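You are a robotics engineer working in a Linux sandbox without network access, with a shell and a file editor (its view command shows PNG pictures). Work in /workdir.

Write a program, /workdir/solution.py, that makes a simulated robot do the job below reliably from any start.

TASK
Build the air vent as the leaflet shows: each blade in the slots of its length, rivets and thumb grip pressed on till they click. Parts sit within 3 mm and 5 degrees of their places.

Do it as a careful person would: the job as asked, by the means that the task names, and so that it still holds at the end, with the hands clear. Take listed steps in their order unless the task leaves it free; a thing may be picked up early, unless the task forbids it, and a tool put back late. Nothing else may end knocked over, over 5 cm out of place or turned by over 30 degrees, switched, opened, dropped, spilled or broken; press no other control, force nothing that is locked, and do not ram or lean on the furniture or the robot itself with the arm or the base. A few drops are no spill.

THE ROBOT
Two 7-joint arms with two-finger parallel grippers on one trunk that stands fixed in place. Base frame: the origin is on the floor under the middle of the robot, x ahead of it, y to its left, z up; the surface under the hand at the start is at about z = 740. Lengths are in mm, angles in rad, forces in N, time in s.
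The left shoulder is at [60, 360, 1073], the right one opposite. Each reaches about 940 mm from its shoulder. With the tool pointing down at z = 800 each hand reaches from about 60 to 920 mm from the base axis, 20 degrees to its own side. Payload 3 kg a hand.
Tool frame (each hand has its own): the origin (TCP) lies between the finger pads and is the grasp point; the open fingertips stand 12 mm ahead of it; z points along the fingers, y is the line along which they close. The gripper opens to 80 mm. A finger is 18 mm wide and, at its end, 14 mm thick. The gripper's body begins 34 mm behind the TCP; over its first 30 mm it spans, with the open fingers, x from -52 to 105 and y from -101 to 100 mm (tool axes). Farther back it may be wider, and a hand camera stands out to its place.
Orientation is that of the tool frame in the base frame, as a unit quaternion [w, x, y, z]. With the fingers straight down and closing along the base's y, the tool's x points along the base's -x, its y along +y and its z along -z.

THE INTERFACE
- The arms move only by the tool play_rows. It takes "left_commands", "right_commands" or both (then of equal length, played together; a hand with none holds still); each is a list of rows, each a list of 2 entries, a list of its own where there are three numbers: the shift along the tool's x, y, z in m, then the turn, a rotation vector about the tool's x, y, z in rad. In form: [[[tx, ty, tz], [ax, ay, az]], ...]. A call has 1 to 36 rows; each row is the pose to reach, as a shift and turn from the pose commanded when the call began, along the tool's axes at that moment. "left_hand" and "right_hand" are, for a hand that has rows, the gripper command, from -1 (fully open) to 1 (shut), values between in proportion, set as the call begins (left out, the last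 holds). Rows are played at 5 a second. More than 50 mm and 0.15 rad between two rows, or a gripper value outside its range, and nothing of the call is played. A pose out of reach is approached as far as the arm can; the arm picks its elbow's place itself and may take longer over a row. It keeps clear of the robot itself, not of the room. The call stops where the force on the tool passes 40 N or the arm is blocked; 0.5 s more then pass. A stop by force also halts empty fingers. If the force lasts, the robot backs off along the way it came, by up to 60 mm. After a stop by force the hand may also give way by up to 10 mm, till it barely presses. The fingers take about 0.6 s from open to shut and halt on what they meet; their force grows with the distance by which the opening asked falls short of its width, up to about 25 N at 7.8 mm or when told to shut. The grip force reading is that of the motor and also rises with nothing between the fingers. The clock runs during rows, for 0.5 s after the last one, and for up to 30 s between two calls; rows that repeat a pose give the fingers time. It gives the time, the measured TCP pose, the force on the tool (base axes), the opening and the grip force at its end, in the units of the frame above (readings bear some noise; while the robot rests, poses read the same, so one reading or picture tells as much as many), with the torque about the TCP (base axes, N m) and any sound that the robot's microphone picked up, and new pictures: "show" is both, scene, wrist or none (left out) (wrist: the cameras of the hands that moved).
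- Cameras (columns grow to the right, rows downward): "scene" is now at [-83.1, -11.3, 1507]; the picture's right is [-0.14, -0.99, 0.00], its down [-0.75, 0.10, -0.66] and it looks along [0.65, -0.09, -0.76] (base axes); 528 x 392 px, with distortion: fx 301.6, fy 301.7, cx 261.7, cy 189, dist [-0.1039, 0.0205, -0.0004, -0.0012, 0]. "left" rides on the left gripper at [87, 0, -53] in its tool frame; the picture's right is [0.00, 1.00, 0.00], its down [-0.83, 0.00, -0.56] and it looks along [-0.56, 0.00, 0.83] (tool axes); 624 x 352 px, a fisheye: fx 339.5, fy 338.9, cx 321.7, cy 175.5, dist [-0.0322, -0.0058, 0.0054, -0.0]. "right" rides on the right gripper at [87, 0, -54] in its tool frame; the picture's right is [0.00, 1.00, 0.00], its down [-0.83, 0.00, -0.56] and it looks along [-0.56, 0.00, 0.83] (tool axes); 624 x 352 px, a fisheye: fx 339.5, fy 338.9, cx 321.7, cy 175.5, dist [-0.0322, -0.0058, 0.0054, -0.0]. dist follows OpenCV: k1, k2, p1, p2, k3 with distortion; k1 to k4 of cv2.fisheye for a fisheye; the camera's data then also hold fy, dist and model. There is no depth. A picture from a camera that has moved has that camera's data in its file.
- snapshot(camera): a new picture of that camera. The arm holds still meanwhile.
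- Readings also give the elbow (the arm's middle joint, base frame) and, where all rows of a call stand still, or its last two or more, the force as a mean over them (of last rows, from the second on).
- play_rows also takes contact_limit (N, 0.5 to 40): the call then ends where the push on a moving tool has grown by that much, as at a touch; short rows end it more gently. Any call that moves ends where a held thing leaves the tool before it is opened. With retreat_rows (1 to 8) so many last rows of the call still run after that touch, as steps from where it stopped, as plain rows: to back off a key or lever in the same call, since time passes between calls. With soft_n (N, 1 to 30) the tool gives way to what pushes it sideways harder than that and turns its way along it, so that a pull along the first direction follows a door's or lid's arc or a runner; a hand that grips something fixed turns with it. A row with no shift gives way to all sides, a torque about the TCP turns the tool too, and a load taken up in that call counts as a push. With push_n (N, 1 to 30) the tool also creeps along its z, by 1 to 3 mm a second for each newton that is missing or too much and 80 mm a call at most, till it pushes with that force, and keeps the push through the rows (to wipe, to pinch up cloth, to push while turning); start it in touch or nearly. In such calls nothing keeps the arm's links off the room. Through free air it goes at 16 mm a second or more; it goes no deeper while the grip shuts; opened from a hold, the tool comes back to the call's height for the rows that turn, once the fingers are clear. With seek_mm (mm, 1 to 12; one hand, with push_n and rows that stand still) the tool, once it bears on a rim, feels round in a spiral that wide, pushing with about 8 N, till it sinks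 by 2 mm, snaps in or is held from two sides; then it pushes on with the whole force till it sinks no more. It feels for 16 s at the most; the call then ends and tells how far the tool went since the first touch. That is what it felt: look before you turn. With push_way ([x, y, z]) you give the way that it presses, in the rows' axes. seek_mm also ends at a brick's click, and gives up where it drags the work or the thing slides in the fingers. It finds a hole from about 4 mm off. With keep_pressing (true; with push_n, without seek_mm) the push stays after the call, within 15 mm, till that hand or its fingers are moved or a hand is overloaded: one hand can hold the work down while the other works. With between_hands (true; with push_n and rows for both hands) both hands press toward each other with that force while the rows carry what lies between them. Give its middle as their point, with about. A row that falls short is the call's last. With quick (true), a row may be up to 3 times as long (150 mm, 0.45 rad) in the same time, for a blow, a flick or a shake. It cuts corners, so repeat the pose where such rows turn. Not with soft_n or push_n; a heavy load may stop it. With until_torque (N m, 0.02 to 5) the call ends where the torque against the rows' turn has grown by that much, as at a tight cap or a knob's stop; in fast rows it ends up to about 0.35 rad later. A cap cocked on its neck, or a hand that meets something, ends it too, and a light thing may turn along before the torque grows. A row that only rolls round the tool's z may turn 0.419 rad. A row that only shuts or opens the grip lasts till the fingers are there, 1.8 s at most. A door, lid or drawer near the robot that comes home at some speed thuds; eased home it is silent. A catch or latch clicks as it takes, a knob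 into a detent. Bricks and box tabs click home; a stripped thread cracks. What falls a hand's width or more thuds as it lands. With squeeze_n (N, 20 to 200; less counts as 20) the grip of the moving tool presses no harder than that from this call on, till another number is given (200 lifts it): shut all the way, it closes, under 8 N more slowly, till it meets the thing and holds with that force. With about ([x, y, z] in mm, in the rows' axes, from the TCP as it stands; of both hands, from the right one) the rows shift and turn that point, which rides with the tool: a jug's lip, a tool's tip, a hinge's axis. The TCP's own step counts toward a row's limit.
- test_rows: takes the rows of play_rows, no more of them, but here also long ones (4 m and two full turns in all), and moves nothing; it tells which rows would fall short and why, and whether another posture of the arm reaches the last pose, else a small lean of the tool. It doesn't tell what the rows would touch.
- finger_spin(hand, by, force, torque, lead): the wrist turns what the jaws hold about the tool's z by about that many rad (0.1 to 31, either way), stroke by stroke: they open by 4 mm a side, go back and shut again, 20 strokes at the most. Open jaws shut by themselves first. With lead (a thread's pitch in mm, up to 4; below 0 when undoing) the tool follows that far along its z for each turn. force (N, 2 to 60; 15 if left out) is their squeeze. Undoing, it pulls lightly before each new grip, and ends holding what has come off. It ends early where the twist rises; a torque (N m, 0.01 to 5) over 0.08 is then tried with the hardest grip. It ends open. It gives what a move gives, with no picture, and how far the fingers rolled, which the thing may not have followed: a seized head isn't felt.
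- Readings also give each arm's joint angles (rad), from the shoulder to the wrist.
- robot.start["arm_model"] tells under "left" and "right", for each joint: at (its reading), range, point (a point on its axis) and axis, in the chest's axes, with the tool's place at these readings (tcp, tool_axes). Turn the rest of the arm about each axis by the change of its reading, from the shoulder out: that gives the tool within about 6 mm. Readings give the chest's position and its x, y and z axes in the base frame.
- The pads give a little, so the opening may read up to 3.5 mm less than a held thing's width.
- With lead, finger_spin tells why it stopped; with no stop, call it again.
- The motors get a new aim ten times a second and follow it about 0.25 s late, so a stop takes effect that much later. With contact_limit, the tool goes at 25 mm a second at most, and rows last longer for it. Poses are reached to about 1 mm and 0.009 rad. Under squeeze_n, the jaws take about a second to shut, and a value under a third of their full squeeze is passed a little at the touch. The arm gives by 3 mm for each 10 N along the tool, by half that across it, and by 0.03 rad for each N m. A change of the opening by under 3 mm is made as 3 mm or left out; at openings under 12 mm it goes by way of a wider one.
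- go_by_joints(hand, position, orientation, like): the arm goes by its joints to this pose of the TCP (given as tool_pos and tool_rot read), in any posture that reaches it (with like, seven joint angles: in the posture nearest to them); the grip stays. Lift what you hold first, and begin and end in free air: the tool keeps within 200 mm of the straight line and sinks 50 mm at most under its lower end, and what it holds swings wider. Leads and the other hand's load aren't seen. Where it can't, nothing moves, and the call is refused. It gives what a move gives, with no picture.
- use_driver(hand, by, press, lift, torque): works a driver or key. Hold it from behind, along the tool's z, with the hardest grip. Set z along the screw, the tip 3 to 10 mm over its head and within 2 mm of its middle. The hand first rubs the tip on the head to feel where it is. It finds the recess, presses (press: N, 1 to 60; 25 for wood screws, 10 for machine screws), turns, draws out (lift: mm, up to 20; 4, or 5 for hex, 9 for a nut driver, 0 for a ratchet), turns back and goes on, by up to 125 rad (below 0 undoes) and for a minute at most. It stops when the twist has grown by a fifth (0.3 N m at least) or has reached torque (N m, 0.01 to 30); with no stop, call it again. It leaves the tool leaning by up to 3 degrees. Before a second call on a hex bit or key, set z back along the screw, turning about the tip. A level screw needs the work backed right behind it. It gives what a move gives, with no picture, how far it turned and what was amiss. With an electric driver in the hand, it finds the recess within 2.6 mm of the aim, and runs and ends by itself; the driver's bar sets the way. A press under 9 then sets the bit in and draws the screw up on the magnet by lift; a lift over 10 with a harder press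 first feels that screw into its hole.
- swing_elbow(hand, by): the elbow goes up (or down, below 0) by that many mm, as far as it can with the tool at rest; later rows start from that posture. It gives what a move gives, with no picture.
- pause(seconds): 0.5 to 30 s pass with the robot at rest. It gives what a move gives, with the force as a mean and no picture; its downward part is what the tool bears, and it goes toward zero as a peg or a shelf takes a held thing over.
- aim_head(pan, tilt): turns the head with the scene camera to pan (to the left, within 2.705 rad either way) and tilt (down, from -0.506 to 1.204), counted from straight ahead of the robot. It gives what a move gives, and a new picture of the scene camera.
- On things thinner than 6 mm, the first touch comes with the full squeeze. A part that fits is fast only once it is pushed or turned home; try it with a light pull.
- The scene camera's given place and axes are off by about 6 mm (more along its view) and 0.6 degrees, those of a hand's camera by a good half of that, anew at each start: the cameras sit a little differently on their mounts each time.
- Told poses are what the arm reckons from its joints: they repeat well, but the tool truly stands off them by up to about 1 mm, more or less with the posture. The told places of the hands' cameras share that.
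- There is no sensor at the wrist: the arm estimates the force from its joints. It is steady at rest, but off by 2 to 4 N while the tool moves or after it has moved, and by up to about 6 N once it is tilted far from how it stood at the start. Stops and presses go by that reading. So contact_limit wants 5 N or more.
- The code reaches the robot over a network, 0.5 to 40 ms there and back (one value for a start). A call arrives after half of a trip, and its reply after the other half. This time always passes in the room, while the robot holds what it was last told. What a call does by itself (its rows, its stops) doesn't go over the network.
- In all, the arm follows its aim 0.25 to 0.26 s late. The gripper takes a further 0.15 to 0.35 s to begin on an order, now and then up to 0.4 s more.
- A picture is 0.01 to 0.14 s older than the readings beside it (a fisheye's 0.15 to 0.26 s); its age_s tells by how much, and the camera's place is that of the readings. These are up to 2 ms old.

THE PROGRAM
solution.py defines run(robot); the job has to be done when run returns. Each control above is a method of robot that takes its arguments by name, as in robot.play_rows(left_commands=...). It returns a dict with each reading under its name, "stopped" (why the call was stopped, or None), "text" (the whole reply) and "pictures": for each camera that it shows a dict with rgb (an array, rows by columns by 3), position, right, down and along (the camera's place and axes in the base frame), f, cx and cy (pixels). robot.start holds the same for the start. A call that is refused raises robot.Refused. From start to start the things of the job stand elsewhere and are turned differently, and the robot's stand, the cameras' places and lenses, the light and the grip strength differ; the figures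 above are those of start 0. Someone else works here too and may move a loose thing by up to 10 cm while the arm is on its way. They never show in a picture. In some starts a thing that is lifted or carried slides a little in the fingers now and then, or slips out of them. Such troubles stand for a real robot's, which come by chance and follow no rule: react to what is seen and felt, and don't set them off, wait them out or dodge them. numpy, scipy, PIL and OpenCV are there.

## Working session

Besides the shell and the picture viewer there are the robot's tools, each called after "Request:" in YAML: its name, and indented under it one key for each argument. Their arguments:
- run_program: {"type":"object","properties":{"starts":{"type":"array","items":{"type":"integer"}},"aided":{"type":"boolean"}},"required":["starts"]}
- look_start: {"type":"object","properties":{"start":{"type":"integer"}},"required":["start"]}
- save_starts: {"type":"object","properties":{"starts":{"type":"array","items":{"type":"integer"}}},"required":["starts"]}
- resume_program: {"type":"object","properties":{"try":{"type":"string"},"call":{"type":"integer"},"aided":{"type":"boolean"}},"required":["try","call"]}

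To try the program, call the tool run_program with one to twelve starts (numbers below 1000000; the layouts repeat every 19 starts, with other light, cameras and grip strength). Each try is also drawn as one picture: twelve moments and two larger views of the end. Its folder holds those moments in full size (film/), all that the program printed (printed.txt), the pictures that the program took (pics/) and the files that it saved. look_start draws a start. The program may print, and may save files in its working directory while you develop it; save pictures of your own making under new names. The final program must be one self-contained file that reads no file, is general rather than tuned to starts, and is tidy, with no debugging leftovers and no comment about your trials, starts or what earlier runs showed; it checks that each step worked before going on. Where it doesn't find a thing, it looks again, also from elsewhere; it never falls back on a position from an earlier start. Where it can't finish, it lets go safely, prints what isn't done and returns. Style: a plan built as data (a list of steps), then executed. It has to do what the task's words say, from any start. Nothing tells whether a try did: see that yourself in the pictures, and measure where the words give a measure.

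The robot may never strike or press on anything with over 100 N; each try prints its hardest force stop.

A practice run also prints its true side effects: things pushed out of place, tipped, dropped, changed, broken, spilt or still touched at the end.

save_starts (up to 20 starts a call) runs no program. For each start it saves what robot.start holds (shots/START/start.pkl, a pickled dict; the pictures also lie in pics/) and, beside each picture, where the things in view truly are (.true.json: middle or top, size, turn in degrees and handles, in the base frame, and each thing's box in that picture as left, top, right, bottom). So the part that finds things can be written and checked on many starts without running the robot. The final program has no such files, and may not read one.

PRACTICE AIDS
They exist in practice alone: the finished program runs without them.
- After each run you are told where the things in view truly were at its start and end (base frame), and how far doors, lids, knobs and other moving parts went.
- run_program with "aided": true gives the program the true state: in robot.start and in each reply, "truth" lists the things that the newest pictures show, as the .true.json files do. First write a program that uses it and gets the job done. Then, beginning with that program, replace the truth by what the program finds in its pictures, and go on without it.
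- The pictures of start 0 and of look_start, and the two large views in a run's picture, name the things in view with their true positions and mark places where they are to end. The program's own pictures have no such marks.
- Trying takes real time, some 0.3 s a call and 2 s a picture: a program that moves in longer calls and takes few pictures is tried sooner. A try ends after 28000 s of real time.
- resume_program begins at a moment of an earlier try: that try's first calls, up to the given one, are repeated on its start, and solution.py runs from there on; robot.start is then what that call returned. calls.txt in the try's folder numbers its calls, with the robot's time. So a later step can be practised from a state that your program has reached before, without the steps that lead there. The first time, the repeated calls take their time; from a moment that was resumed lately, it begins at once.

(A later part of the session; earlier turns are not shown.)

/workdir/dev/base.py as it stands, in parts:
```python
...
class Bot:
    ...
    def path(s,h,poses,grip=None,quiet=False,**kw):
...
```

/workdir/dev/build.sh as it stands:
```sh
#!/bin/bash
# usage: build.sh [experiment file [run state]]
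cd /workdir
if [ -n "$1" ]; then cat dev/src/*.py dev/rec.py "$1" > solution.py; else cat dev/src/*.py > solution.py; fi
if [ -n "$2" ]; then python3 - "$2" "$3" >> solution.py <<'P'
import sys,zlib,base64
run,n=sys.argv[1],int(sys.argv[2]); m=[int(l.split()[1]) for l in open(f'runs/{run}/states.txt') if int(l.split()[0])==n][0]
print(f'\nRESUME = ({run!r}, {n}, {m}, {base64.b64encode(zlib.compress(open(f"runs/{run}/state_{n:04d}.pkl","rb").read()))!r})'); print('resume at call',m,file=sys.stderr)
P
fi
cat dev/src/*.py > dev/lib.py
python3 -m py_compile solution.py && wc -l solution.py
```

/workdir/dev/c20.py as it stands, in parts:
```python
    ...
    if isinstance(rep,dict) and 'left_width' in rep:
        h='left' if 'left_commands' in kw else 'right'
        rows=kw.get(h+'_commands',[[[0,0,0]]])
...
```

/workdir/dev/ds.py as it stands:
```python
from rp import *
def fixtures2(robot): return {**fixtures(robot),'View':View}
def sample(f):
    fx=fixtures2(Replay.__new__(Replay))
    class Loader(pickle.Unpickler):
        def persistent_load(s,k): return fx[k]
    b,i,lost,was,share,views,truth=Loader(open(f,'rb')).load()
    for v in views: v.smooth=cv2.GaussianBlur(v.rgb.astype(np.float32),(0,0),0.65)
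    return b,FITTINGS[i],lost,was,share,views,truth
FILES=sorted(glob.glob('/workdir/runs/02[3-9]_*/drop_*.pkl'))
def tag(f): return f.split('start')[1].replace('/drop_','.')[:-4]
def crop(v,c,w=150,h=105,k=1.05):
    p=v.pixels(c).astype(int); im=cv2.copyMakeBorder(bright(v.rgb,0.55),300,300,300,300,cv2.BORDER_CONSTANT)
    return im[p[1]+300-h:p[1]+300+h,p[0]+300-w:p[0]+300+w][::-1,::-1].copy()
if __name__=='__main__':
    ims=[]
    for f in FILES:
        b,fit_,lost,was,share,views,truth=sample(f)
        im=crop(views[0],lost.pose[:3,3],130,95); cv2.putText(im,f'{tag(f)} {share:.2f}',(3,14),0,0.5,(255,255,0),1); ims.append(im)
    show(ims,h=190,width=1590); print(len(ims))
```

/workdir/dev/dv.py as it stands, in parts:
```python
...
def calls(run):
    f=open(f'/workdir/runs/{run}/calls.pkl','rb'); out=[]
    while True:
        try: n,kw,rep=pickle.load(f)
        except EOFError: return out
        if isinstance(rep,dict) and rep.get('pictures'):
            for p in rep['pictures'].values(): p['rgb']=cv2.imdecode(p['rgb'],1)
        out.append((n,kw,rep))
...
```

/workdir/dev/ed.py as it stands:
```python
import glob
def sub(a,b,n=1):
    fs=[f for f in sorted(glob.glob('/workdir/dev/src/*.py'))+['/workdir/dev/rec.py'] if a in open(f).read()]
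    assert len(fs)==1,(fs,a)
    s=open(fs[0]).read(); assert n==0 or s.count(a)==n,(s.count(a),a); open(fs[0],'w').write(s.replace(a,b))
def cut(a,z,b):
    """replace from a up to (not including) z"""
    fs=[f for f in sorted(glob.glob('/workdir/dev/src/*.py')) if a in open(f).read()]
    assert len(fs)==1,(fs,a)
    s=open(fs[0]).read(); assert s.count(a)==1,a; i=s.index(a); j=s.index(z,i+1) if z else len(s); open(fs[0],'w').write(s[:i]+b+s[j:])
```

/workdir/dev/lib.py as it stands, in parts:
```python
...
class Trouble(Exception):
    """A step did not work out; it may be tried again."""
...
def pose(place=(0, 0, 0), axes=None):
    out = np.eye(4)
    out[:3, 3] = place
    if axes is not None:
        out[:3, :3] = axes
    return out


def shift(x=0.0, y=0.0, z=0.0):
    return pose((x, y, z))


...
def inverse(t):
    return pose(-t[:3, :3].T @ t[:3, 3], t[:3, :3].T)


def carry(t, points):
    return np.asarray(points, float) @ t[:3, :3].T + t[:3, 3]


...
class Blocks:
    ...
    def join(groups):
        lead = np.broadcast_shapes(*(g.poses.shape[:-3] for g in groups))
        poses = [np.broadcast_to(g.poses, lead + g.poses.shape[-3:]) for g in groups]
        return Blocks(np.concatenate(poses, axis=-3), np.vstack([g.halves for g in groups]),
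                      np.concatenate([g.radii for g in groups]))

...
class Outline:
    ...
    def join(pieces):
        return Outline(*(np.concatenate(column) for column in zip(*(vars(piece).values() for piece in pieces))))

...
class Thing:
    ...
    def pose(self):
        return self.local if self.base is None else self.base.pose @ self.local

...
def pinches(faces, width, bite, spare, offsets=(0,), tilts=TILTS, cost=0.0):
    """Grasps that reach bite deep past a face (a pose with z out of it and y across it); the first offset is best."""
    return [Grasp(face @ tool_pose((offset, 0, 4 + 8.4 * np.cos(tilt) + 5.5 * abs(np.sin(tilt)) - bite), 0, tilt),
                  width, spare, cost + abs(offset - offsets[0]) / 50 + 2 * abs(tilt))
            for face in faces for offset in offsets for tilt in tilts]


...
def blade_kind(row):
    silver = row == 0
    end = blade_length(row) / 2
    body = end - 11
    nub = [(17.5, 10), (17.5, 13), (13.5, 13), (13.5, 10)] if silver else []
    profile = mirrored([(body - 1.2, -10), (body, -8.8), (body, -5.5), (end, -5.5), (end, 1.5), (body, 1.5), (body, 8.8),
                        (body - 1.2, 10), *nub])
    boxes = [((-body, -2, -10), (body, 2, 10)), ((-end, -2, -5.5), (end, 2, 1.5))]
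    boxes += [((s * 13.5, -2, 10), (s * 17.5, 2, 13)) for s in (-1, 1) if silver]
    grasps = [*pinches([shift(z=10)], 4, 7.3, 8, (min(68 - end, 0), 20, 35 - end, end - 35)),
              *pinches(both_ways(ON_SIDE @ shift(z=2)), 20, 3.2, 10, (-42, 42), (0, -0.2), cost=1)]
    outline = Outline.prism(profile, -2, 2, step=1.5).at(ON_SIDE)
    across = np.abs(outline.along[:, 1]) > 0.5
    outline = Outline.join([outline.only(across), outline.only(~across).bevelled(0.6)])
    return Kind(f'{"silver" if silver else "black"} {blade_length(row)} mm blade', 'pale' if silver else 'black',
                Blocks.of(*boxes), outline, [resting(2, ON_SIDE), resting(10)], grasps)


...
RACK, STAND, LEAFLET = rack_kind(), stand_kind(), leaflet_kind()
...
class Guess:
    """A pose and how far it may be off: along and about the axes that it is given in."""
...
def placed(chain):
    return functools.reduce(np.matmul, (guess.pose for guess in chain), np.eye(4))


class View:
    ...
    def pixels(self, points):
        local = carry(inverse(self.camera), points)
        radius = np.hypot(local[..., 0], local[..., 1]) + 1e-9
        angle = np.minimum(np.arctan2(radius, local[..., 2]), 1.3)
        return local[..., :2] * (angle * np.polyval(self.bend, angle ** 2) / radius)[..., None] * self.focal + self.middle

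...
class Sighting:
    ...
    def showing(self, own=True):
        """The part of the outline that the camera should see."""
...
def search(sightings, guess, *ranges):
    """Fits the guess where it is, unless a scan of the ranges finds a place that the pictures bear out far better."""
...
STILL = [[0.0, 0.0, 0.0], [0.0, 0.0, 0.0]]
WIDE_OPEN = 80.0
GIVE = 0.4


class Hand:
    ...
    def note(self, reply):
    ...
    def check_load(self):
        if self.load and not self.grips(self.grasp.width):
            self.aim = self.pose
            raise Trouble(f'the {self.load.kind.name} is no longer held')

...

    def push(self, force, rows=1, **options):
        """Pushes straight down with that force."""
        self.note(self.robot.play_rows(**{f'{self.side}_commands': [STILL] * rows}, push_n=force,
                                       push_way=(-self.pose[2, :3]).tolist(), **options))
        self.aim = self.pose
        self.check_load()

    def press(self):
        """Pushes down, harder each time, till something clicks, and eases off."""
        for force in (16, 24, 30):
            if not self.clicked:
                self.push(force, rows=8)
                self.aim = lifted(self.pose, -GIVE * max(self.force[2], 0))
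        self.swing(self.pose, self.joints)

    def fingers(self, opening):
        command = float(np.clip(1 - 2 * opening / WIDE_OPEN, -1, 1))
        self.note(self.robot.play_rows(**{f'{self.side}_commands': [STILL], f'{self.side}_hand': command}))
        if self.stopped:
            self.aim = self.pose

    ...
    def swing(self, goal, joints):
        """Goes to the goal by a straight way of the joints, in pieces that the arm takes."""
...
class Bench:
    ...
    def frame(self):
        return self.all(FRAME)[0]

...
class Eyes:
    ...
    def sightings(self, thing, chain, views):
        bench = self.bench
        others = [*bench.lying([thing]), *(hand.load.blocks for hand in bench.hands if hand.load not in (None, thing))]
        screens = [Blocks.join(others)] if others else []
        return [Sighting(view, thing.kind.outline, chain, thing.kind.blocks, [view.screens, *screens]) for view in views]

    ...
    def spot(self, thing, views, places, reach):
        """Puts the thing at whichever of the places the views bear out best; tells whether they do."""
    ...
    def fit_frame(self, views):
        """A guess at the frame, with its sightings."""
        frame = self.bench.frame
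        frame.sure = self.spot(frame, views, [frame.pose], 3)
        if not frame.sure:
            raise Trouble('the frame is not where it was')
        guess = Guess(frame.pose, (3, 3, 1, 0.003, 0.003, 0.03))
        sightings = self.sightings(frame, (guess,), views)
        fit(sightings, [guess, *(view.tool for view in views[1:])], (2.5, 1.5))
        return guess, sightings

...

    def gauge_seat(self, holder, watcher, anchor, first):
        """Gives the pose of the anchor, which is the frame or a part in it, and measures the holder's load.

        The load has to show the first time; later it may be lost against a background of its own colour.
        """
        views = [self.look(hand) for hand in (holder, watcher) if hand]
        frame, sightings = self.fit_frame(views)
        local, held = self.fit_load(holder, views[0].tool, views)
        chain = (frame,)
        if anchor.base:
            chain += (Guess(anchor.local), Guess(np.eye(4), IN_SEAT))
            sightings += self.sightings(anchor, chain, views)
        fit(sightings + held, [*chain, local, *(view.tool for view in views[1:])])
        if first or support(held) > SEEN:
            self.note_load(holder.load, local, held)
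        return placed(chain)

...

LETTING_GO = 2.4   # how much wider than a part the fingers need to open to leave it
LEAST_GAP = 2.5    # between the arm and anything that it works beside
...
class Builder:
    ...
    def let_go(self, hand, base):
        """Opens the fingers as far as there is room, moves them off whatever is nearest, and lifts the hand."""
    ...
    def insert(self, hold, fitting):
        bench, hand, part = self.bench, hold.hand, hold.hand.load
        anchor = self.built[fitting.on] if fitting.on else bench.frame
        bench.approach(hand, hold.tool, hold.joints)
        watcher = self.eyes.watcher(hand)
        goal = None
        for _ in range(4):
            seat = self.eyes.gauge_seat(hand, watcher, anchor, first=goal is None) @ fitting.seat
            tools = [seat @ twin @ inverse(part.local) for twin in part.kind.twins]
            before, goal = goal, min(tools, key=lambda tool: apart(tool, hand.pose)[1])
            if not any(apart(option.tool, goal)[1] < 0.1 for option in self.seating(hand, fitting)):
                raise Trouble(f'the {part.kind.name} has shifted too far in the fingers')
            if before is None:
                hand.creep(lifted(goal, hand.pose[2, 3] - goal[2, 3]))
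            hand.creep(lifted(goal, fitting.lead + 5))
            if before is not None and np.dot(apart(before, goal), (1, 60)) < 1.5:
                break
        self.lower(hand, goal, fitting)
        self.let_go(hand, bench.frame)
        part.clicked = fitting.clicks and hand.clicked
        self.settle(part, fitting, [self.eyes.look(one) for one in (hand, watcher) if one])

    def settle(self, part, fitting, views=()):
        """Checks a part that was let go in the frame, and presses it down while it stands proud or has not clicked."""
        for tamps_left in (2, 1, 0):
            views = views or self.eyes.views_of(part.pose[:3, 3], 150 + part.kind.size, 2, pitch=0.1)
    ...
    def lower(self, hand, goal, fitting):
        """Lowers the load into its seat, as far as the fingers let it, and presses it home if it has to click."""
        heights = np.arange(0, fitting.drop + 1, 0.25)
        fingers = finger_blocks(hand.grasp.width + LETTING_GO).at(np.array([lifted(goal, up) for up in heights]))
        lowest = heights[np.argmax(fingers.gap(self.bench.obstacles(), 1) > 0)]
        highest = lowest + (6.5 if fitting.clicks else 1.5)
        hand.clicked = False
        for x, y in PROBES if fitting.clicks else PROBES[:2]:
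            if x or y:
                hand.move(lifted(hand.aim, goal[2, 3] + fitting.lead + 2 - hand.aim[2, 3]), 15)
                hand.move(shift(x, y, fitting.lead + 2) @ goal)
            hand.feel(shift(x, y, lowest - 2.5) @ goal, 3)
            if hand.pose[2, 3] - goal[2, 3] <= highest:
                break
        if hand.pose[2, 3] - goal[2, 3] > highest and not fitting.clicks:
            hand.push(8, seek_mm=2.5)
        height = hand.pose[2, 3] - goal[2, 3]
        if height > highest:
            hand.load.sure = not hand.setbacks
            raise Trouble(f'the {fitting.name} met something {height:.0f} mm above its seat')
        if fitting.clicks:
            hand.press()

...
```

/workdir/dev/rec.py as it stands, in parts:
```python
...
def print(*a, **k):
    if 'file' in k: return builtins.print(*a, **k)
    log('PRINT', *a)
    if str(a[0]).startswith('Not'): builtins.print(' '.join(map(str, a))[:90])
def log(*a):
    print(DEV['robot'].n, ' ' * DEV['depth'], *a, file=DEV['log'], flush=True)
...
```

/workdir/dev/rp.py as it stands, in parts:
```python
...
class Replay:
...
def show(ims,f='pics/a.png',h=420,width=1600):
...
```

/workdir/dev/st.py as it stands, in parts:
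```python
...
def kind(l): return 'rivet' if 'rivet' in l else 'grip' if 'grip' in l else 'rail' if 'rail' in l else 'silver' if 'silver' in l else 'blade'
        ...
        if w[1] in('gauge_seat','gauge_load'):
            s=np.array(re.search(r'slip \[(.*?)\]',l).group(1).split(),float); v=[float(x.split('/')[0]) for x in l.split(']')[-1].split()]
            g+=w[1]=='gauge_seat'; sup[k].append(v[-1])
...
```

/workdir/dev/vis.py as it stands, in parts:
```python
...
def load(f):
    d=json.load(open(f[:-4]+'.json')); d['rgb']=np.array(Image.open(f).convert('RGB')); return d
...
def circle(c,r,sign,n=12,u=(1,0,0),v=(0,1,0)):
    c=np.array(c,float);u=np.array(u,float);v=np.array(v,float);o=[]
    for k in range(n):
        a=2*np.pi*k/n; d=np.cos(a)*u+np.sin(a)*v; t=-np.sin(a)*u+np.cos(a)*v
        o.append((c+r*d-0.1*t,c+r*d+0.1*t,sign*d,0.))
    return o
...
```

View /workdir/pics/a.png

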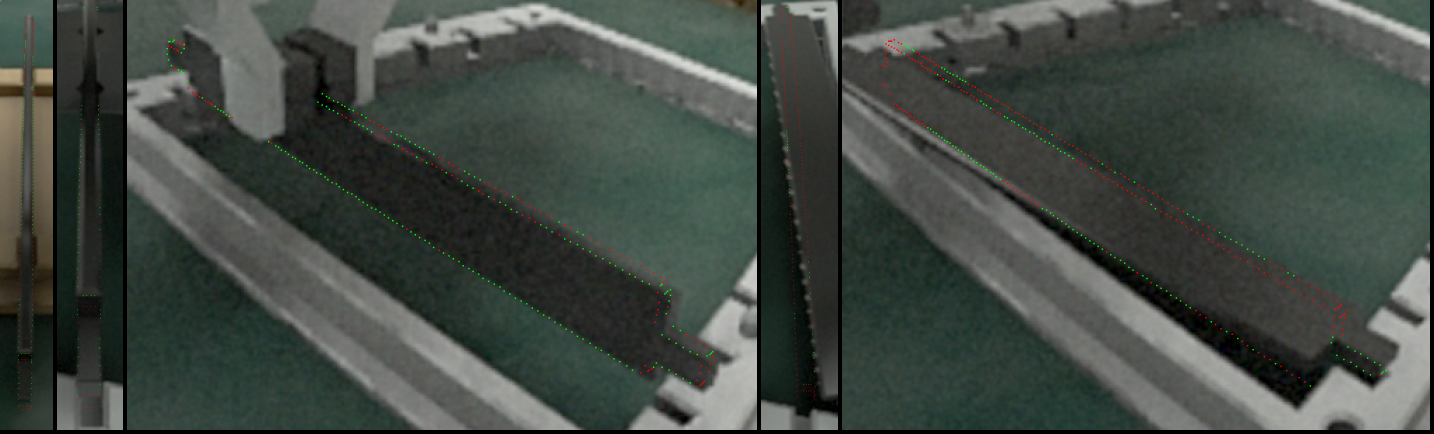

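```bash
cd /workdir/dev && python3 - <<'E'
from rp import *
r=Replay('023_start104',0,0)
for c in (73,74,75): print(c,{k:v for k,v in r.cs[c][2].items() if k not in('text','pictures','truth') and 'right' not in k and 'chest' not in k})
print([t for t in r.cs[71][2]['truth'] if 'frame' in t['name'] or t['centre'][2]>762])
print([t for t in r.cs[69][2]['truth'] if 'frame' in t['name'] or t['centre'][2]>762])
E
sed -n 1,8p ../runs/023_start104/log.txt | cut -c1-200
```

```text
73 {'stopped': "stopped in row 29 (left hand): the force on the tool changed by as much as was asked; the commanded pose now lies on the row's line, as far along as the tool got", 'time_s': 127.4, 'left_tool_pos': [519.0, -44.7, 769.3], 'left_tool_rot': [-0.003, 0.243, 0.97, 0.003], 'left_ft_force': [0.3, 0.4, 0.4], 'left_torque': [0.06, 0.04, 0.07], 'left_width': 2.9, 'left_gripper_force': 23.7, 'left_joint angles': [0.527, 0.689, 0.19, 1.936, -0.241, 0.546, 0.391], 'left_elbow': [280.0, 214.1, 1266.0], "left joints allow a turn about the tool's z of": [4.538, -2.443], 'head pan, tilt': [-0.047, 0.84], 'stopped in row 29 (left hand)': "the force on the tool changed by as much as was asked; the commanded pose now lies on the row's line, as far along as the tool got"}
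74 {'stopped': "stopped in row 7 (left hand): the force on the tool changed by as much as was asked; the commanded pose now lies on the row's line, as far along as the tool got", 'time_s': 129.2, 'left_tool_pos': [518.9, -44.8, 769.0], 'left_tool_rot': [-0.003, 0.243, 0.97, 0.003], 'left_ft_force': [0.3, 0.3, 0.7], 'left_torque': [0.07, 0.04, 0.04], 'left_width': 2.9, 'left_gripper_force': 24.2, 'left_joint angles': [0.527, 0.689, 0.19, 1.936, -0.241, 0.546, 0.391], 'left_elbow': [280.2, 213.9, 1265.1], "left joints allow a turn about the tool's z of": [4.538, -2.443], 'head pan, tilt': [-0.047, 0.84], 'stopped in row 7 (left hand)': "the force on the tool changed by as much as was asked; the commanded pose now lies on the row's line, as far along as the tool got"}
75 {'stopped': None, 'time_s': 146.3, 'left_tool_pos': [516.1, -44.5, 763.9], 'left_tool_rot': [0.001, 0.248, 0.969, 0.0], 'left_ft_force': [-3.2, -5.0, 8.9], 'left_mean force': [-0.63, 0.63, 8.27], 'left_torque': [-0.06, -0.19, -0.04], 'left_width': 2.9, 'left_gripper_force': 24.0, 'left_joint angles': [0.531, 0.693, 0.187, 1.95, -0.243, 0.518, 0.384], 'left_elbow': [279.9, 213.0, 1263.9], "left joints allow a turn about the tool's z of": [4.538, -2.443], 'the left tool went since the first touch': [-3.3, 0.4, -3.5], 'head pan, tilt': [-0.047, 0.84]}
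[{'name': 'vent frame', 'centre': [570.0, -4.0, 750.0], 'size': [228.0, 178.0, 20.0], 'yaw': 152.0, 'tilt': 0, 'foot_top_z': [740.0, 760.0]}, {'name': 'black vent blade', 'centre': [543.0, -57.0, 768.0], 'size': [185.0, 4.0, 20.0], 'yaw': -28.0, 'tilt': 1, 'foot_top_z': [758.0, 778.0]}, {'name': 'leaflet', 'centre': [915.0, 75.0, 873.0], 'size': [420.0, 193.0, 265.0], 'yaw': -95.0, 'tilt': 0, 'foot_top_z': [740.0, 1005.0]}]
[{'name': 'vent frame', 'centre': [570.0, -4.0, 750.0], 'size': [228.0, 178.0, 20.0], 'yaw': 152.0, 'tilt': 0, 'foot_top_z': [740.0, 760.0]}, {'name': 'black vent blade', 'centre': [543.0, -57.0, 768.0], 'size': [185.0, 4.0, 20.0], 'yaw': -28.0, 'tilt': 1, 'foot_top_z': [758.0, 778.0]}, {'name': 'leaflet', 'centre': [915.0, 75.0, 873.0], 'size': [420.0, 193.0, 265.0], 'yaw': -95.0, 'tilt': 0, 'foot_top_z': [740.0, 1005.0]}]
0  BEGIN None [[643.7,268.5,993.5],[621.9,-287.3,1060.5],[0.089,0.208,0.07,2.007,-0.017,0.925,0.168],[0.091,0.066,0.038,2.016,-0.002,1.061,0.131]]
20   calibrate left 0.92/306 [ 3.66  0.19 -3.44 -2.37  0.85 -1.44]
20   calibrate right 0.98/306 [-3.11  0.33  0.81  1.36  2.29 -0.9 ]
29   calibrate right 0.90/2480 [-2.76  0.83  1.35  3.57 -3.79  2.44]
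39   calibrate left 0.85/2472 [ 4.14 -0.6  -2.67 -6.85 -7.39 -5.83]
39  survey frame@(570.2,-1.8,754.0 151.8); leaflet@(816.7,83.9,748.1 -4.8); leaflet@(810.8,-894.6,747.5 -0.1); blade rack@(598.5,248.5,740.0 69.7); rivet stand@(733.5,-321.5,740.0 0.0); keeper rail@(7
51   spot True blade rack@(599.9,249.7,740.0 70.3) 0.88/879
51  sort_blades ['153', '177', '137', '161', '185', '145', '169'][[0.31 0.33 0.29 0.56 0.35 0.31 0.34] [0.4  0.36 0.4  0.69 0.4  0.43 0.43]]
```

```bash
cd /workdir/dev && cat > c37.py <<'E'
from rp import *
import re
for d in sorted(glob.glob('/workdir/runs/02[0-9]_*')):
    run=d.split('/')[-1]; L=open(d+'/log.txt').read().split('\n')
    cs=None
    f=open(d+'/calls.pkl','rb'); cs=[]
    while True:
        try: n,kw,rep=pickle.load(f)
        except EOFError: break
        if isinstance(rep,dict): rep.pop('pictures',None)
        cs.append((n,kw,rep))
    for i,(n,kw,rep) in enumerate(cs):
        if 'seek_mm' in kw:
            side='left' if 'left_commands' in kw else 'right'
            low=[l for l in L if l.split()[:2]==[str(i),'lower']]
            if not low: print(run,i,'no lower'); continue
            k=L.index(low[0]); ins=[l for l in L[:k] if ' insert ' in l][-1]; pk=[l for l in L[:k] if ' pick ' in l][-1]
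            g=[l for l in L[:k] if 'gauge_seat' in l][-1]; mis=[l for l in L[k:] if 'misfit' in l]
            w,x,y,z=rep[side+'_tool_rot']; R=Rotation.from_quat([x,y,z,w]).as_matrix()
            went=R.T@(np.array(rep[side+'_tool_pos'])-cs[i-1][2][side+'_tool_pos'])
            fin=np.array(re.search(r'\[(.*?)\]',low[0]).group(1).split(),float)
            print(run[:3]+run[9:],i,' '.join(ins.split()[-3:-1]),'went',went.round(1),'end',fin[:3],'t',round(rep['time_s']-cs[i-1][2]['time_s']),'slip',re.search(r'slip \[(.*?)\]',g).group(1).split()[0:5:2],'misfit',' '.join(mis[0].split()[2:9]) if mis else '')
E
python3 c37.py
```

```text
02019 79 185 mm went [ 0.3 -1.1  6.3] end [ 1.  -0.4 -0.8] t 3 slip ['0.4', '0.2', '0.5'] misfit 0.87 [ 0.1 0.6 0.1 13.9 -3.8
02020 74 185 mm went [ 2.3 -1.4  4.6] end [ 2.5 -1.2 -0.2] t 17 slip ['-0.8', '-0.', '-5.9'] misfit 0.70 [ 0.1 -0. 0.2 8.3 -5.4
02020 205 153 mm went [-2.6 -1.8  4.9] end [-2.3 -1.6 -1.3] t 17 slip ['0.3', '-0.2', '-1.1'] misfit 0.85 [ 0.1 0.5 0.2 19.7 1.6
02025 84 185 mm went [ 0.3 -2.8  7.3] end [ 0.7 -2.7  2. ] t 17 slip ['1.3', '-0.4', '-5.9'] misfit 0.90 [ 0.5 0.2 0.1 -29.2 3.
02025 218 153 mm went [1.4 1.3 6.4] end [-1.3  1.  -0. ] t 3 slip ['-0.3', '-1.2', '-7.7'] misfit 0.77 [-0. 0.1 0.5 -2. -2.9 -2.3]
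02025 261 145 mm went [-1.5  0.4  6.7] end [-0.5 -0.1 -0.2] t 2 slip ['0.6', '0.1', '-3.9'] misfit 1.16 [-0.4 -0.2 -0.8 0.9 -3.9 -5.4]
02025 304 137 mm went [-0.9 -2.4  6.8] end [-0.6 -2.5  0.6] t 18 slip ['-1.1', '0.1', '-1.9'] misfit 0.75 [ -0.1 0.3 -0.4 -27. -0.6
020_start25 584 no lower
02026 135 169 mm went [-0.9 -1.3  6.8] end [-1.4 -1.2  0.5] t 18 slip ['-0.1', '0.', '-3.2'] misfit 1.11 [-0.2 0.2 -0.8 24.5 -2.7 -0.3]
02027 74 185 mm went [ 0.1 -1.7  6.4] end [ 0.6 -1.3 -0.4] t 2 slip ['0.1', '0.5', '-0.5'] misfit 0.75 [ -0.5 0.2 0. -16. -0.6
02027 107 177 mm went [ 0.9 -2.   6.3] end [ 1.3 -1.8 -0.3] t 3 slip ['0.1', '0.2', '-2.8'] misfit 0.86 [-0.1 -0.2 -0.1 10.3 -1.3 6.9]
02027 263 137 mm went [-2.  -2.2  6.3] end [-1.8 -2.1  0.4] t 17 slip ['-0.2', '0.2', '-2.6'] misfit 0.89 [ 0.3 -0. 0.6 35. -2.
02029 201 153 mm went [ 1.6 -0.6  4.8] end [ 2.  -0.4 -1.5] t 18 slip ['0.4', '-0.7', '3.6'] misfit 0.97 [-0.6 -0.4 -0.1 8.5 2.7 -3.2]
02030 81 185 mm went [-1.   1.3  7.7] end [-0.6  1.6  0.7] t 3 slip ['-0.4', '1.5', '-1.7'] misfit 0.82 [-0.1 0.1 0.4 1.5 -4.6 0.5]
02030 205 153 mm went [0.9 1.5 5.9] end [0.8 1.8 0.2] t 17 slip ['-0.6', '0.6', '0.4'] misfit 0.61 [ 0. 0.1 0.3 -21. 3.6
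02031 136 169 mm went [-0.5 -1.2  6.6] end [-0.3 -1.  -0. ] t 3 slip ['0.6', '0.4', '5.7'] misfit 0.83 [ 0.6 0.1 0.2 -4.3 3.2
02031 168 161 mm went [-0.5 -0.4  6.8] end [-0.3  0.1  0.1] t 3 slip ['0.', '-0.2', '-1.8'] misfit 1.01 [ 0.7 0.3 0. -16. 4.1
02031 231 145 mm went [-0.4 -0.3  6.7] end [-0.1 -0.5  0.9] t 2 slip ['0.', '0.5', '3.'] misfit 0.50 [ 0.2 0.1 -0.1 14.8 1.6
02132 111 177 mm went [1.6 6.5 2.6] end [ 1.6  6.8 -0.3] t 17 slip ['0.6', '0.3', '-3.2'] misfit 0.57 [-0.1 0. 0.4 -0.9 1.7 0.6]
02133 79 185 mm went [-0.1 -0.1  6.8] end [-0.1  0.7  0.3] t 3 slip ['-0.3', '1.5', '4.5'] misfit 1.28 [ 0.1 0.8 -0.4 23.1 1.9
02133 177 161 mm went [-3.9  0.2  7.5] end [-4.  -0.4  1.8] t 17 slip ['-0.3', '0.1', '-4.2'] misfit 0.71 [ 0.1 0.3 0.1 27.9 1.7
02135 136 169 mm went [ 0.8 -1.2  7.2] end [ 0.8 -1.3  0.6] t 18 slip ['0.5', '-0.5', '4.8'] misfit 1.42 [-0.3 -1. 0.1 34.7 -2. 0.
02136 228 145 mm went [-0.  -0.2  6. ] end [-0.1 -0.1 -0.6] t 1 slip ['0.1', '-0.', '-5.2'] misfit 1.38 [-0.1 -1.1 -0.1 17.3 1.4 -1.7]
02136 260 137 mm went [0.6 0.9 6.6] end [ 0.4  0.7 -0.5] t 3 slip ['-0.2', '0.8', '-1.3'] misfit 1.32 [-0.4 -1.1 -0.1 10.2 -0.5 -1.4]
02137 234 145 mm went [1.1 3.9 6.9] end [2.  3.7 0.7] t 17 slip ['-0.1', '-0.2', '-1.1'] misfit 0.61 [ 0.4 -0.1 0.4 -10.4 -0.
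02139 110 177 mm went [-1.6  0.1  6. ] end [-1.9  0.2  0.1] t 3 slip ['-0.1', '0.7', '-0.4'] misfit 0.60 [ -0.2 0.2 0.3 -18.8 2.3
02139 173 161 mm went [-0.3 -0.8  6.5] end [-0.5 -0.8  0.2] t 2 slip ['-0.1', '0.3', '-4.3'] misfit 1.19 [ 0.1 -0.9 -0.3 -18. -0.9
02139 238 145 mm went [-0.  -2.5  7.3] end [-0.1 -2.3  0.8] t 18 slip ['0.3', '-0.3', '5.3'] misfit 1.15 [ 0.3 0.3 -0.2 19.1 -3.7
02149 108 177 mm went [ 0.3 -1.9  7.5] end [ 0.2 -1.6  0.5] t 18 slip ['0.2', '-0.1', '4.6'] misfit 0.93 [ -0.4 0. -0.4 -16. 3.6
02241 235 145 mm went [ 2.5 -2.   0.1] end [ 2.6 -2.  -1.4] t 17 slip ['-0.2', '-0.2', '5.6'] misfit 1.30 [ 0.4 0. -0. 100.5 2.8
02243 87 185 mm went [-0.7  0.7  7.4] end [-0.7 -0.1  0.7] t 2 slip ['0.4', '1.5', '-1.6'] misfit 1.30 [-0. 0.8 0. 32.8 1.4 2.1]
02243 156 169 mm went [0.8 3.4 2.7] end [ 1.   2.8 -0.1] t 17 slip ['1.6', '1.4', '37.5'] misfit 0.60 [-0.4 -0. -0. 31.2 0.8 -1.4]
02245 76 185 mm went [ 0.5 -3.6  5.7] end [ 0.8 -3.7  3.5] t 17 slip ['0.', '0.2', '7.9'] misfit 1.01 [ 0.1 -0.2 -0.5 1.1 1.2
02246 169 161 mm went [4.  0.9 6.8] end [ 3.7  1.2 -0.2] t 18 slip ['0.2', '-0.6', '0.3'] misfit 0.57 [ 0.3 0.2 0.1 15.8 0.8
02246 234 145 mm went [-1.8 -3.3  7.4] end [-2.1 -3.1  0.6] t 17 slip ['0.2', '-0.7', '-6.'] misfit 0.67 [-0.2 -0.5 0. 9.8 0.9 0.5]
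02253 195 153 mm went [-2.1  2.1  0.3] end [-2.3  2.2 -1.2] t 17 slip ['0.1', '-0.2', '-2.5'] misfit 0.99 [ -0.1 -0.2 0.6 -13.5 3.6
02259 132 177 mm went [1.1 1.7 5.6] end [1.7 1.4 1.5] t 17 slip ['-0.2', '-0.9', '-1.9'] misfit 1.94 [ 0.1 -1.2 0.1 -0.7 -3.1
02259 197 161 mm went [-0.8 -3.2  6.8] end [-0.8 -3.2 -0.2] t 18 slip ['0.2', '-0.7', '5.'] misfit 1.02 [-0.7 0.4 -0.1 20.5 -2.8 -1.7]
02259 229 153 mm went [ 1.5 -1.2  6.9] end [ 1.7 -0.7 -1.1] t 6 slip ['0.3', '-0.1', '2.7'] misfit 0.83 [-0.3 0.1 -0.5 12.5 -2.3 5.5]
02259 261 145 mm went [1.2 2.9 5.2] end [1.6 3.5 1. ] t 17 slip ['0.2', '-0.9', '-1.9'] misfit 0.51 [ -0.1 -0.1 0.1 -29.5 1.6
023102 81 185 mm went [-0.2  0.2  7.3] end [-0.1  0.7 -0.1] t 4 slip ['0.1', '-0.4', '7.6'] misfit 0.64 [-0.2 0.1 -0.5 3.1 -1.3 -1.1]
023102 113 177 mm went [ 0.2 -4.   7.4] end [ 0.4 -4.2  1.2] t 18 slip ['0.3', '-0.7', '4.3'] misfit 0.90 [ -0.6 -0.3 -0.5 -13.3 -0.4
023104 75 185 mm went [ 2.6 -1.1  5.1] end [ 3.2 -1.   3. ] t 17 slip ['-0.9', '-0.4', '-8.2'] misfit inf [ 3.1 1.4 -2.7 15.9 1.3
023106 77 185 mm went [ 1.1 -2.2  5.7] end [ 1.3 -2.1  2.2] t 17 slip ['0.9', '-1.', '-2.6'] misfit 0.87 [-0.6 0.3 0.2 24.7 0.3 -0.9]
```

```bash
cd /workdir/dev && cat > c38.py <<'E'
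from rp import *
import re
for d in sorted(glob.glob('/workdir/runs/02[1-9]_*')):
    run=d.split('/')[-1]
    f=open(d+'/calls.pkl','rb'); cs=[]
    while True:
        try: n,kw,rep=pickle.load(f)
        except EOFError: break
        if isinstance(rep,dict): rep.pop('pictures',None)
        cs.append((n,kw,rep))
    for i,(n,kw,rep) in enumerate(cs):
        if 'seek_mm' in kw:
            side='left' if 'left_commands' in kw else 'right'
            P=lambda k: np.array(cs[k][2][side+'_tool_pos']); F=lambda k: np.array(cs[k][2][side+'_ft_force'])
            print(run[:3]+run[9:],i,'feel2',(P(i-1)-P(i-2))[2].round(1),'down',(P(i)-P(i-1))[2].round(1),'since',rep.get(f'the {side} tool went since the first touch'),'t',round(rep['time_s']-cs[i-1][2]['time_s']),'F',F(i),'then',(P(i+2)-P(i)).round(1),F(i+2))
E
python3 c38.py
```

```text
02132 111 feel2 -13.8 down -2.6 since [-1.7, 6.5, -0.2] t 17 F [-5.6  3.   8.1] then [ 0.2 -1.3 -2.6] [-2.8  0.8  1. ]
02133 79 feel2 -10.5 down -6.8 since [0.1, -0.1, -6.9] t 3 F [-0.7  1.2  0.6] then [ 0.  -0.1  0. ] [-0.7  1.2  0.6]
02133 177 feel2 -11.0 down -7.5 since [-4.2, -0.1, -1.9] t 17 F [ 4.  -6.6  9.1] then [-1.4  2.6 -4.9] [1.3 0.3 0.2]
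02135 136 feel2 -10.5 down -7.2 since [0.6, -0.8, -3.7] t 18 F [1.6 5.  5.9] then [-1.4 -3.3 -3.5] [ 0.1  1.1 -0.4]
02136 228 feel2 -10.1 down -6.0 since None t 1 F [-0.4 -0.3  0.6] then [0. 0. 0.] [ 0.  -0.1  0.4]
02136 260 feel2 -9.2 down -6.6 since [-1.0, -0.6, -6.6] t 3 F [ 0.8 -0.2 -0.2] then [0.5 0.  0.3] [ 0.6 -0.5 -0.6]
02137 234 feel2 -10.7 down -6.9 since [1.9, 3.6, -6.0] t 17 F [ 1.5 -0.9  5.9] then [-1.1  1.3 -3.1] [-0.9 -0.4  1. ]
02139 110 feel2 -11.6 down -5.9 since [-2.0, -0.1, -5.0] t 3 F [-1.1  1.3  1.6] then [0.  0.1 0. ] [-0.6  0.8  0. ]
02139 173 feel2 -10.5 down -6.5 since [-0.6, 0.6, -6.4] t 2 F [ 0.2  0.4 -0.5] then [ 0.  -0.1  0. ] [-1.1  0.5 -0.2]
02139 238 feel2 -10.5 down -7.3 since [-0.1, 2.7, -1.4] t 18 F [-3.8 -1.7  8.2] then [ 1.4  1.4 -4.2] [0.5 0.3 0.8]
02149 108 feel2 -9.7 down -7.5 since [-0.1, 2.3, -0.9] t 18 F [-3.8 -2.2  6.9] then [ 1.5  2.6 -3.9] [-0.3 -2.  -1.1]
02241 235 feel2 0.0 down -0.1 since [2.3, 1.7, 0.0] t 17 F [-2.4  4.2  9.3] then [ 0.4 -1.7 -2.4] [-0.8 -0.3  2.1]
02243 87 feel2 -0.3 down -7.4 since [-1.2, 0.6, -6.6] t 2 F [-0.3 -1.3  0.9] then [ 0.  -0.1  0. ] [ 0.1 -1.3 -0.5]
02243 156 feel2 -4.3 down -2.8 since [-3.3, -0.8, -1.7] t 17 F [ 3.6 -2.9  6.9] then [-2.3  0.4 -3.9] [ 0.  -0.7  0.4]
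02245 76 feel2 -0.1 down -5.7 since [0.5, 3.4, -4.8] t 17 F [-1.1 -1.6  6.4] then [-0.2  1.2 -3. ] [-1.2  0.2 -0.2]
02246 169 feel2 -0.2 down -6.8 since [1.4, 4.0, -0.9] t 18 F [-1.  -0.5  9.2] then [ 0.2  2.2 -3.7] [ 1.  -0.1  0.1]
02246 234 feel2 -0.2 down -7.4 since [-3.5, -1.1, -1.2] t 17 F [ 3.7 -5.9  8.7] then [-0.7  3.  -3.9] [ 0.6 -0.6  2. ]
02253 195 feel2 0.0 down -0.3 since [2.5, 1.7, -0.2] t 17 F [-4.3  2.4  9.9] then [ 0.8  0.  -2. ] [-0.1 -1.1  1.9]
02259 132 feel2 -2.1 down -5.3 since [-2.2, -1.8, -4.8] t 17 F [5.9 0.1 7.9] then [-2.1  0.1 -4.5] [ 0.2 -0.1  0.4]
02259 197 feel2 -0.4 down -6.8 since [-3.1, 0.0, -0.7] t 18 F [ 1.9 -6.1  9.7] then [-1.2  3.2 -5.6] [ 1.6 -1.3  0.9]
02259 229 feel2 0.1 down -6.9 since [-0.7, 1.7, -6.8] t 6 F [1.1 0.  1.2] then [0.  0.1 0. ] [ 1.2 -0.1  1.4]
02259 261 feel2 -2.5 down -5.2 since [3.2, 0.6, -4.4] t 17 F [-2.8  6.6 11. ] then [-2.3 -1.6 -3.5] [0.1 0.5 1.1]
023102 81 feel2 0.4 down -7.3 since [0.0, 0.0, -7.1] t 4 F [-1.3 -0.1  2. ] then [0. 0. 0.] [-1.2 -0.8  0.9]
023102 113 feel2 -0.2 down -7.4 since [0.7, 3.7, -1.3] t 18 F [-3.1  1.6  6.6] then [ 0.2  1.3 -4. ] [ 0.1  1.9 -0.2]
023104 75 feel2 -0.3 down -5.1 since [-3.3, 0.4, -3.5] t 17 F [-3.2 -5.   8.9] then [ 0.6  2.3 -1.8] [-0.1 -2.2  3.7]
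023106 77 feel2 0.0 down -5.7 since [0.7, 2.1, -4.8] t 17 F [-4.   2.1  6.8] then [ 1.3 -2.  -1.2] [-2.4  1.4  1.4]
```

```bash
cd /workdir && python3 - <<'E'
import sys; sys.path.insert(0,'/workdir/dev')
from ed import *
cut('''    def push(self, force, rows=1, **options):''','''    def fingers(''','''    def push(self, force, rows=1, **options):
        """Pushes straight down with that force; the push stays till ease_off."""
        self.note(self.robot.play_rows(**{f'{self.side}_commands': [STILL] * rows}, push_n=force,
                                       push_way=(-self.pose[2, :3]).tolist(), **options))
        self.aim = pose(-GIVE * self.force) @ self.pose
        self.check_load()

    def ease_off(self):
        self.swing(self.pose, self.joints)

    def press(self):
        """Pushes down, harder each time, till something clicks, and eases off."""
        for force in (16, 24, 30):
            if not self.clicked:
                self.push(force, rows=8)
        self.ease_off()

''')
sub("GIVE = 0.4\n","GIVE = 0.4  # mm by which the arm yields to each newton\n")
sub("LETTING_GO = 2.4 ","LETTING_GO = 3.1 ")
sub('''        if hand.pose[2, 3] - goal[2, 3] > highest and not fitting.clicks:
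            hand.push(8, seek_mm=2.5)
''','''        for way in () if fitting.clicks else ({'rows': 4}, {'seek_mm': 2.5}):
            if hand.pose[2, 3] - goal[2, 3] > highest:
                hand.push(8, **way)
                hand.ease_off()
''')
sub('''        self.lower(hand, goal, fitting)
        self.let_go(hand, bench.frame)
''','''        self.lower(hand, goal, fitting)
        if part.kind.slender:
            seat = self.eyes.gauge_seat(hand, watcher, anchor, first=False) @ fitting.seat
            ends = carry(inverse(seat) @ part.pose, part.kind.size * np.array([X, -X]))
            if ends[:, 2].max() > fitting.drop + 3.5:
                raise Trouble(f'the {fitting.name} has not gone in at both ends')
        self.let_go(hand, bench.frame)
''')
sub("frame.sure = self.spot(frame, views, [frame.pose], 3)","frame.sure = self.spot(frame, views, [frame.pose], 4.5)")
sub('''    grasps = [*pinches([shift(z=10)], 4, 7.3, 8, (min(68 - end, 0), 20, 35 - end, end - 35)),
''','''    grasps = [*pinches([shift(z=10)], 4, 7.3, 8, (min(68 - end, 0), 20, 35 - end, end - 35)),
              *pinches([shift(z=10)], 4, 7.3, 3.1, (min(68 - end, 0), 20), (0,), cost=3),
''')
E
cat > dev/c39.py <<'E'
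from ds import *
import copy
def unexplained(view, sightings, blur):
    across, down = view.slopes
    turns = ((across + 1j * down) ** 2).mean(axis=2)
    strength = np.tanh(np.sqrt(np.abs(turns)) / 0.1) ** 2
    known = np.zeros(turns.shape, np.uint8)
    for s in sightings:
        for pixel in view.pixels(carry(placed(s.chain), s.showing().points)):
            cv2.circle(known, np.round(pixel).astype(int).tolist(), 3, 1, -1)
    turns = turns / (np.abs(turns) + 1e-9) * strength * (known == 0)
    return turns
if __name__=='__main__':
  ims=[]
  for f in [FILES[i] for i in (0,1,6,7,10,14,15,16,20,25,26,23)]:
    b,fit_,lost,was,share,views,truth=sample(f); v=views[0]
    S=[s for t in b.bench.things if t is not lost and t.base not in b.bench.hands and t.kind is not LEAFLET for s in b.eyes.sightings(t,(Guess(t.pose),),[v])]
    z=unexplained(v,S,0); z=cv2.GaussianBlur(z.real,(0,0),2)+1j*cv2.GaussianBlur(z.imag,(0,0),2)
    hsv=np.dstack([(np.angle(z)/2/np.pi%1)*180,np.full(z.shape,255),np.clip(np.sqrt(np.abs(z))*350,0,255)]).astype(np.uint8)
    w=copy.copy(v); w.rgb=(255*(cv2.cvtColor(hsv,cv2.COLOR_HSV2RGB)/255.)**(1/0.55)).astype(np.uint8)
    ims+=[crop(v,lost.pose[:3,3],130,130),crop(w,lost.pose[:3,3],130,130)]
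  show(ims,h=260,width=1590)
E
dev/build.sh dev/e0.py; cd dev; python3 c39.py
```

```text
2326 solution.py
```

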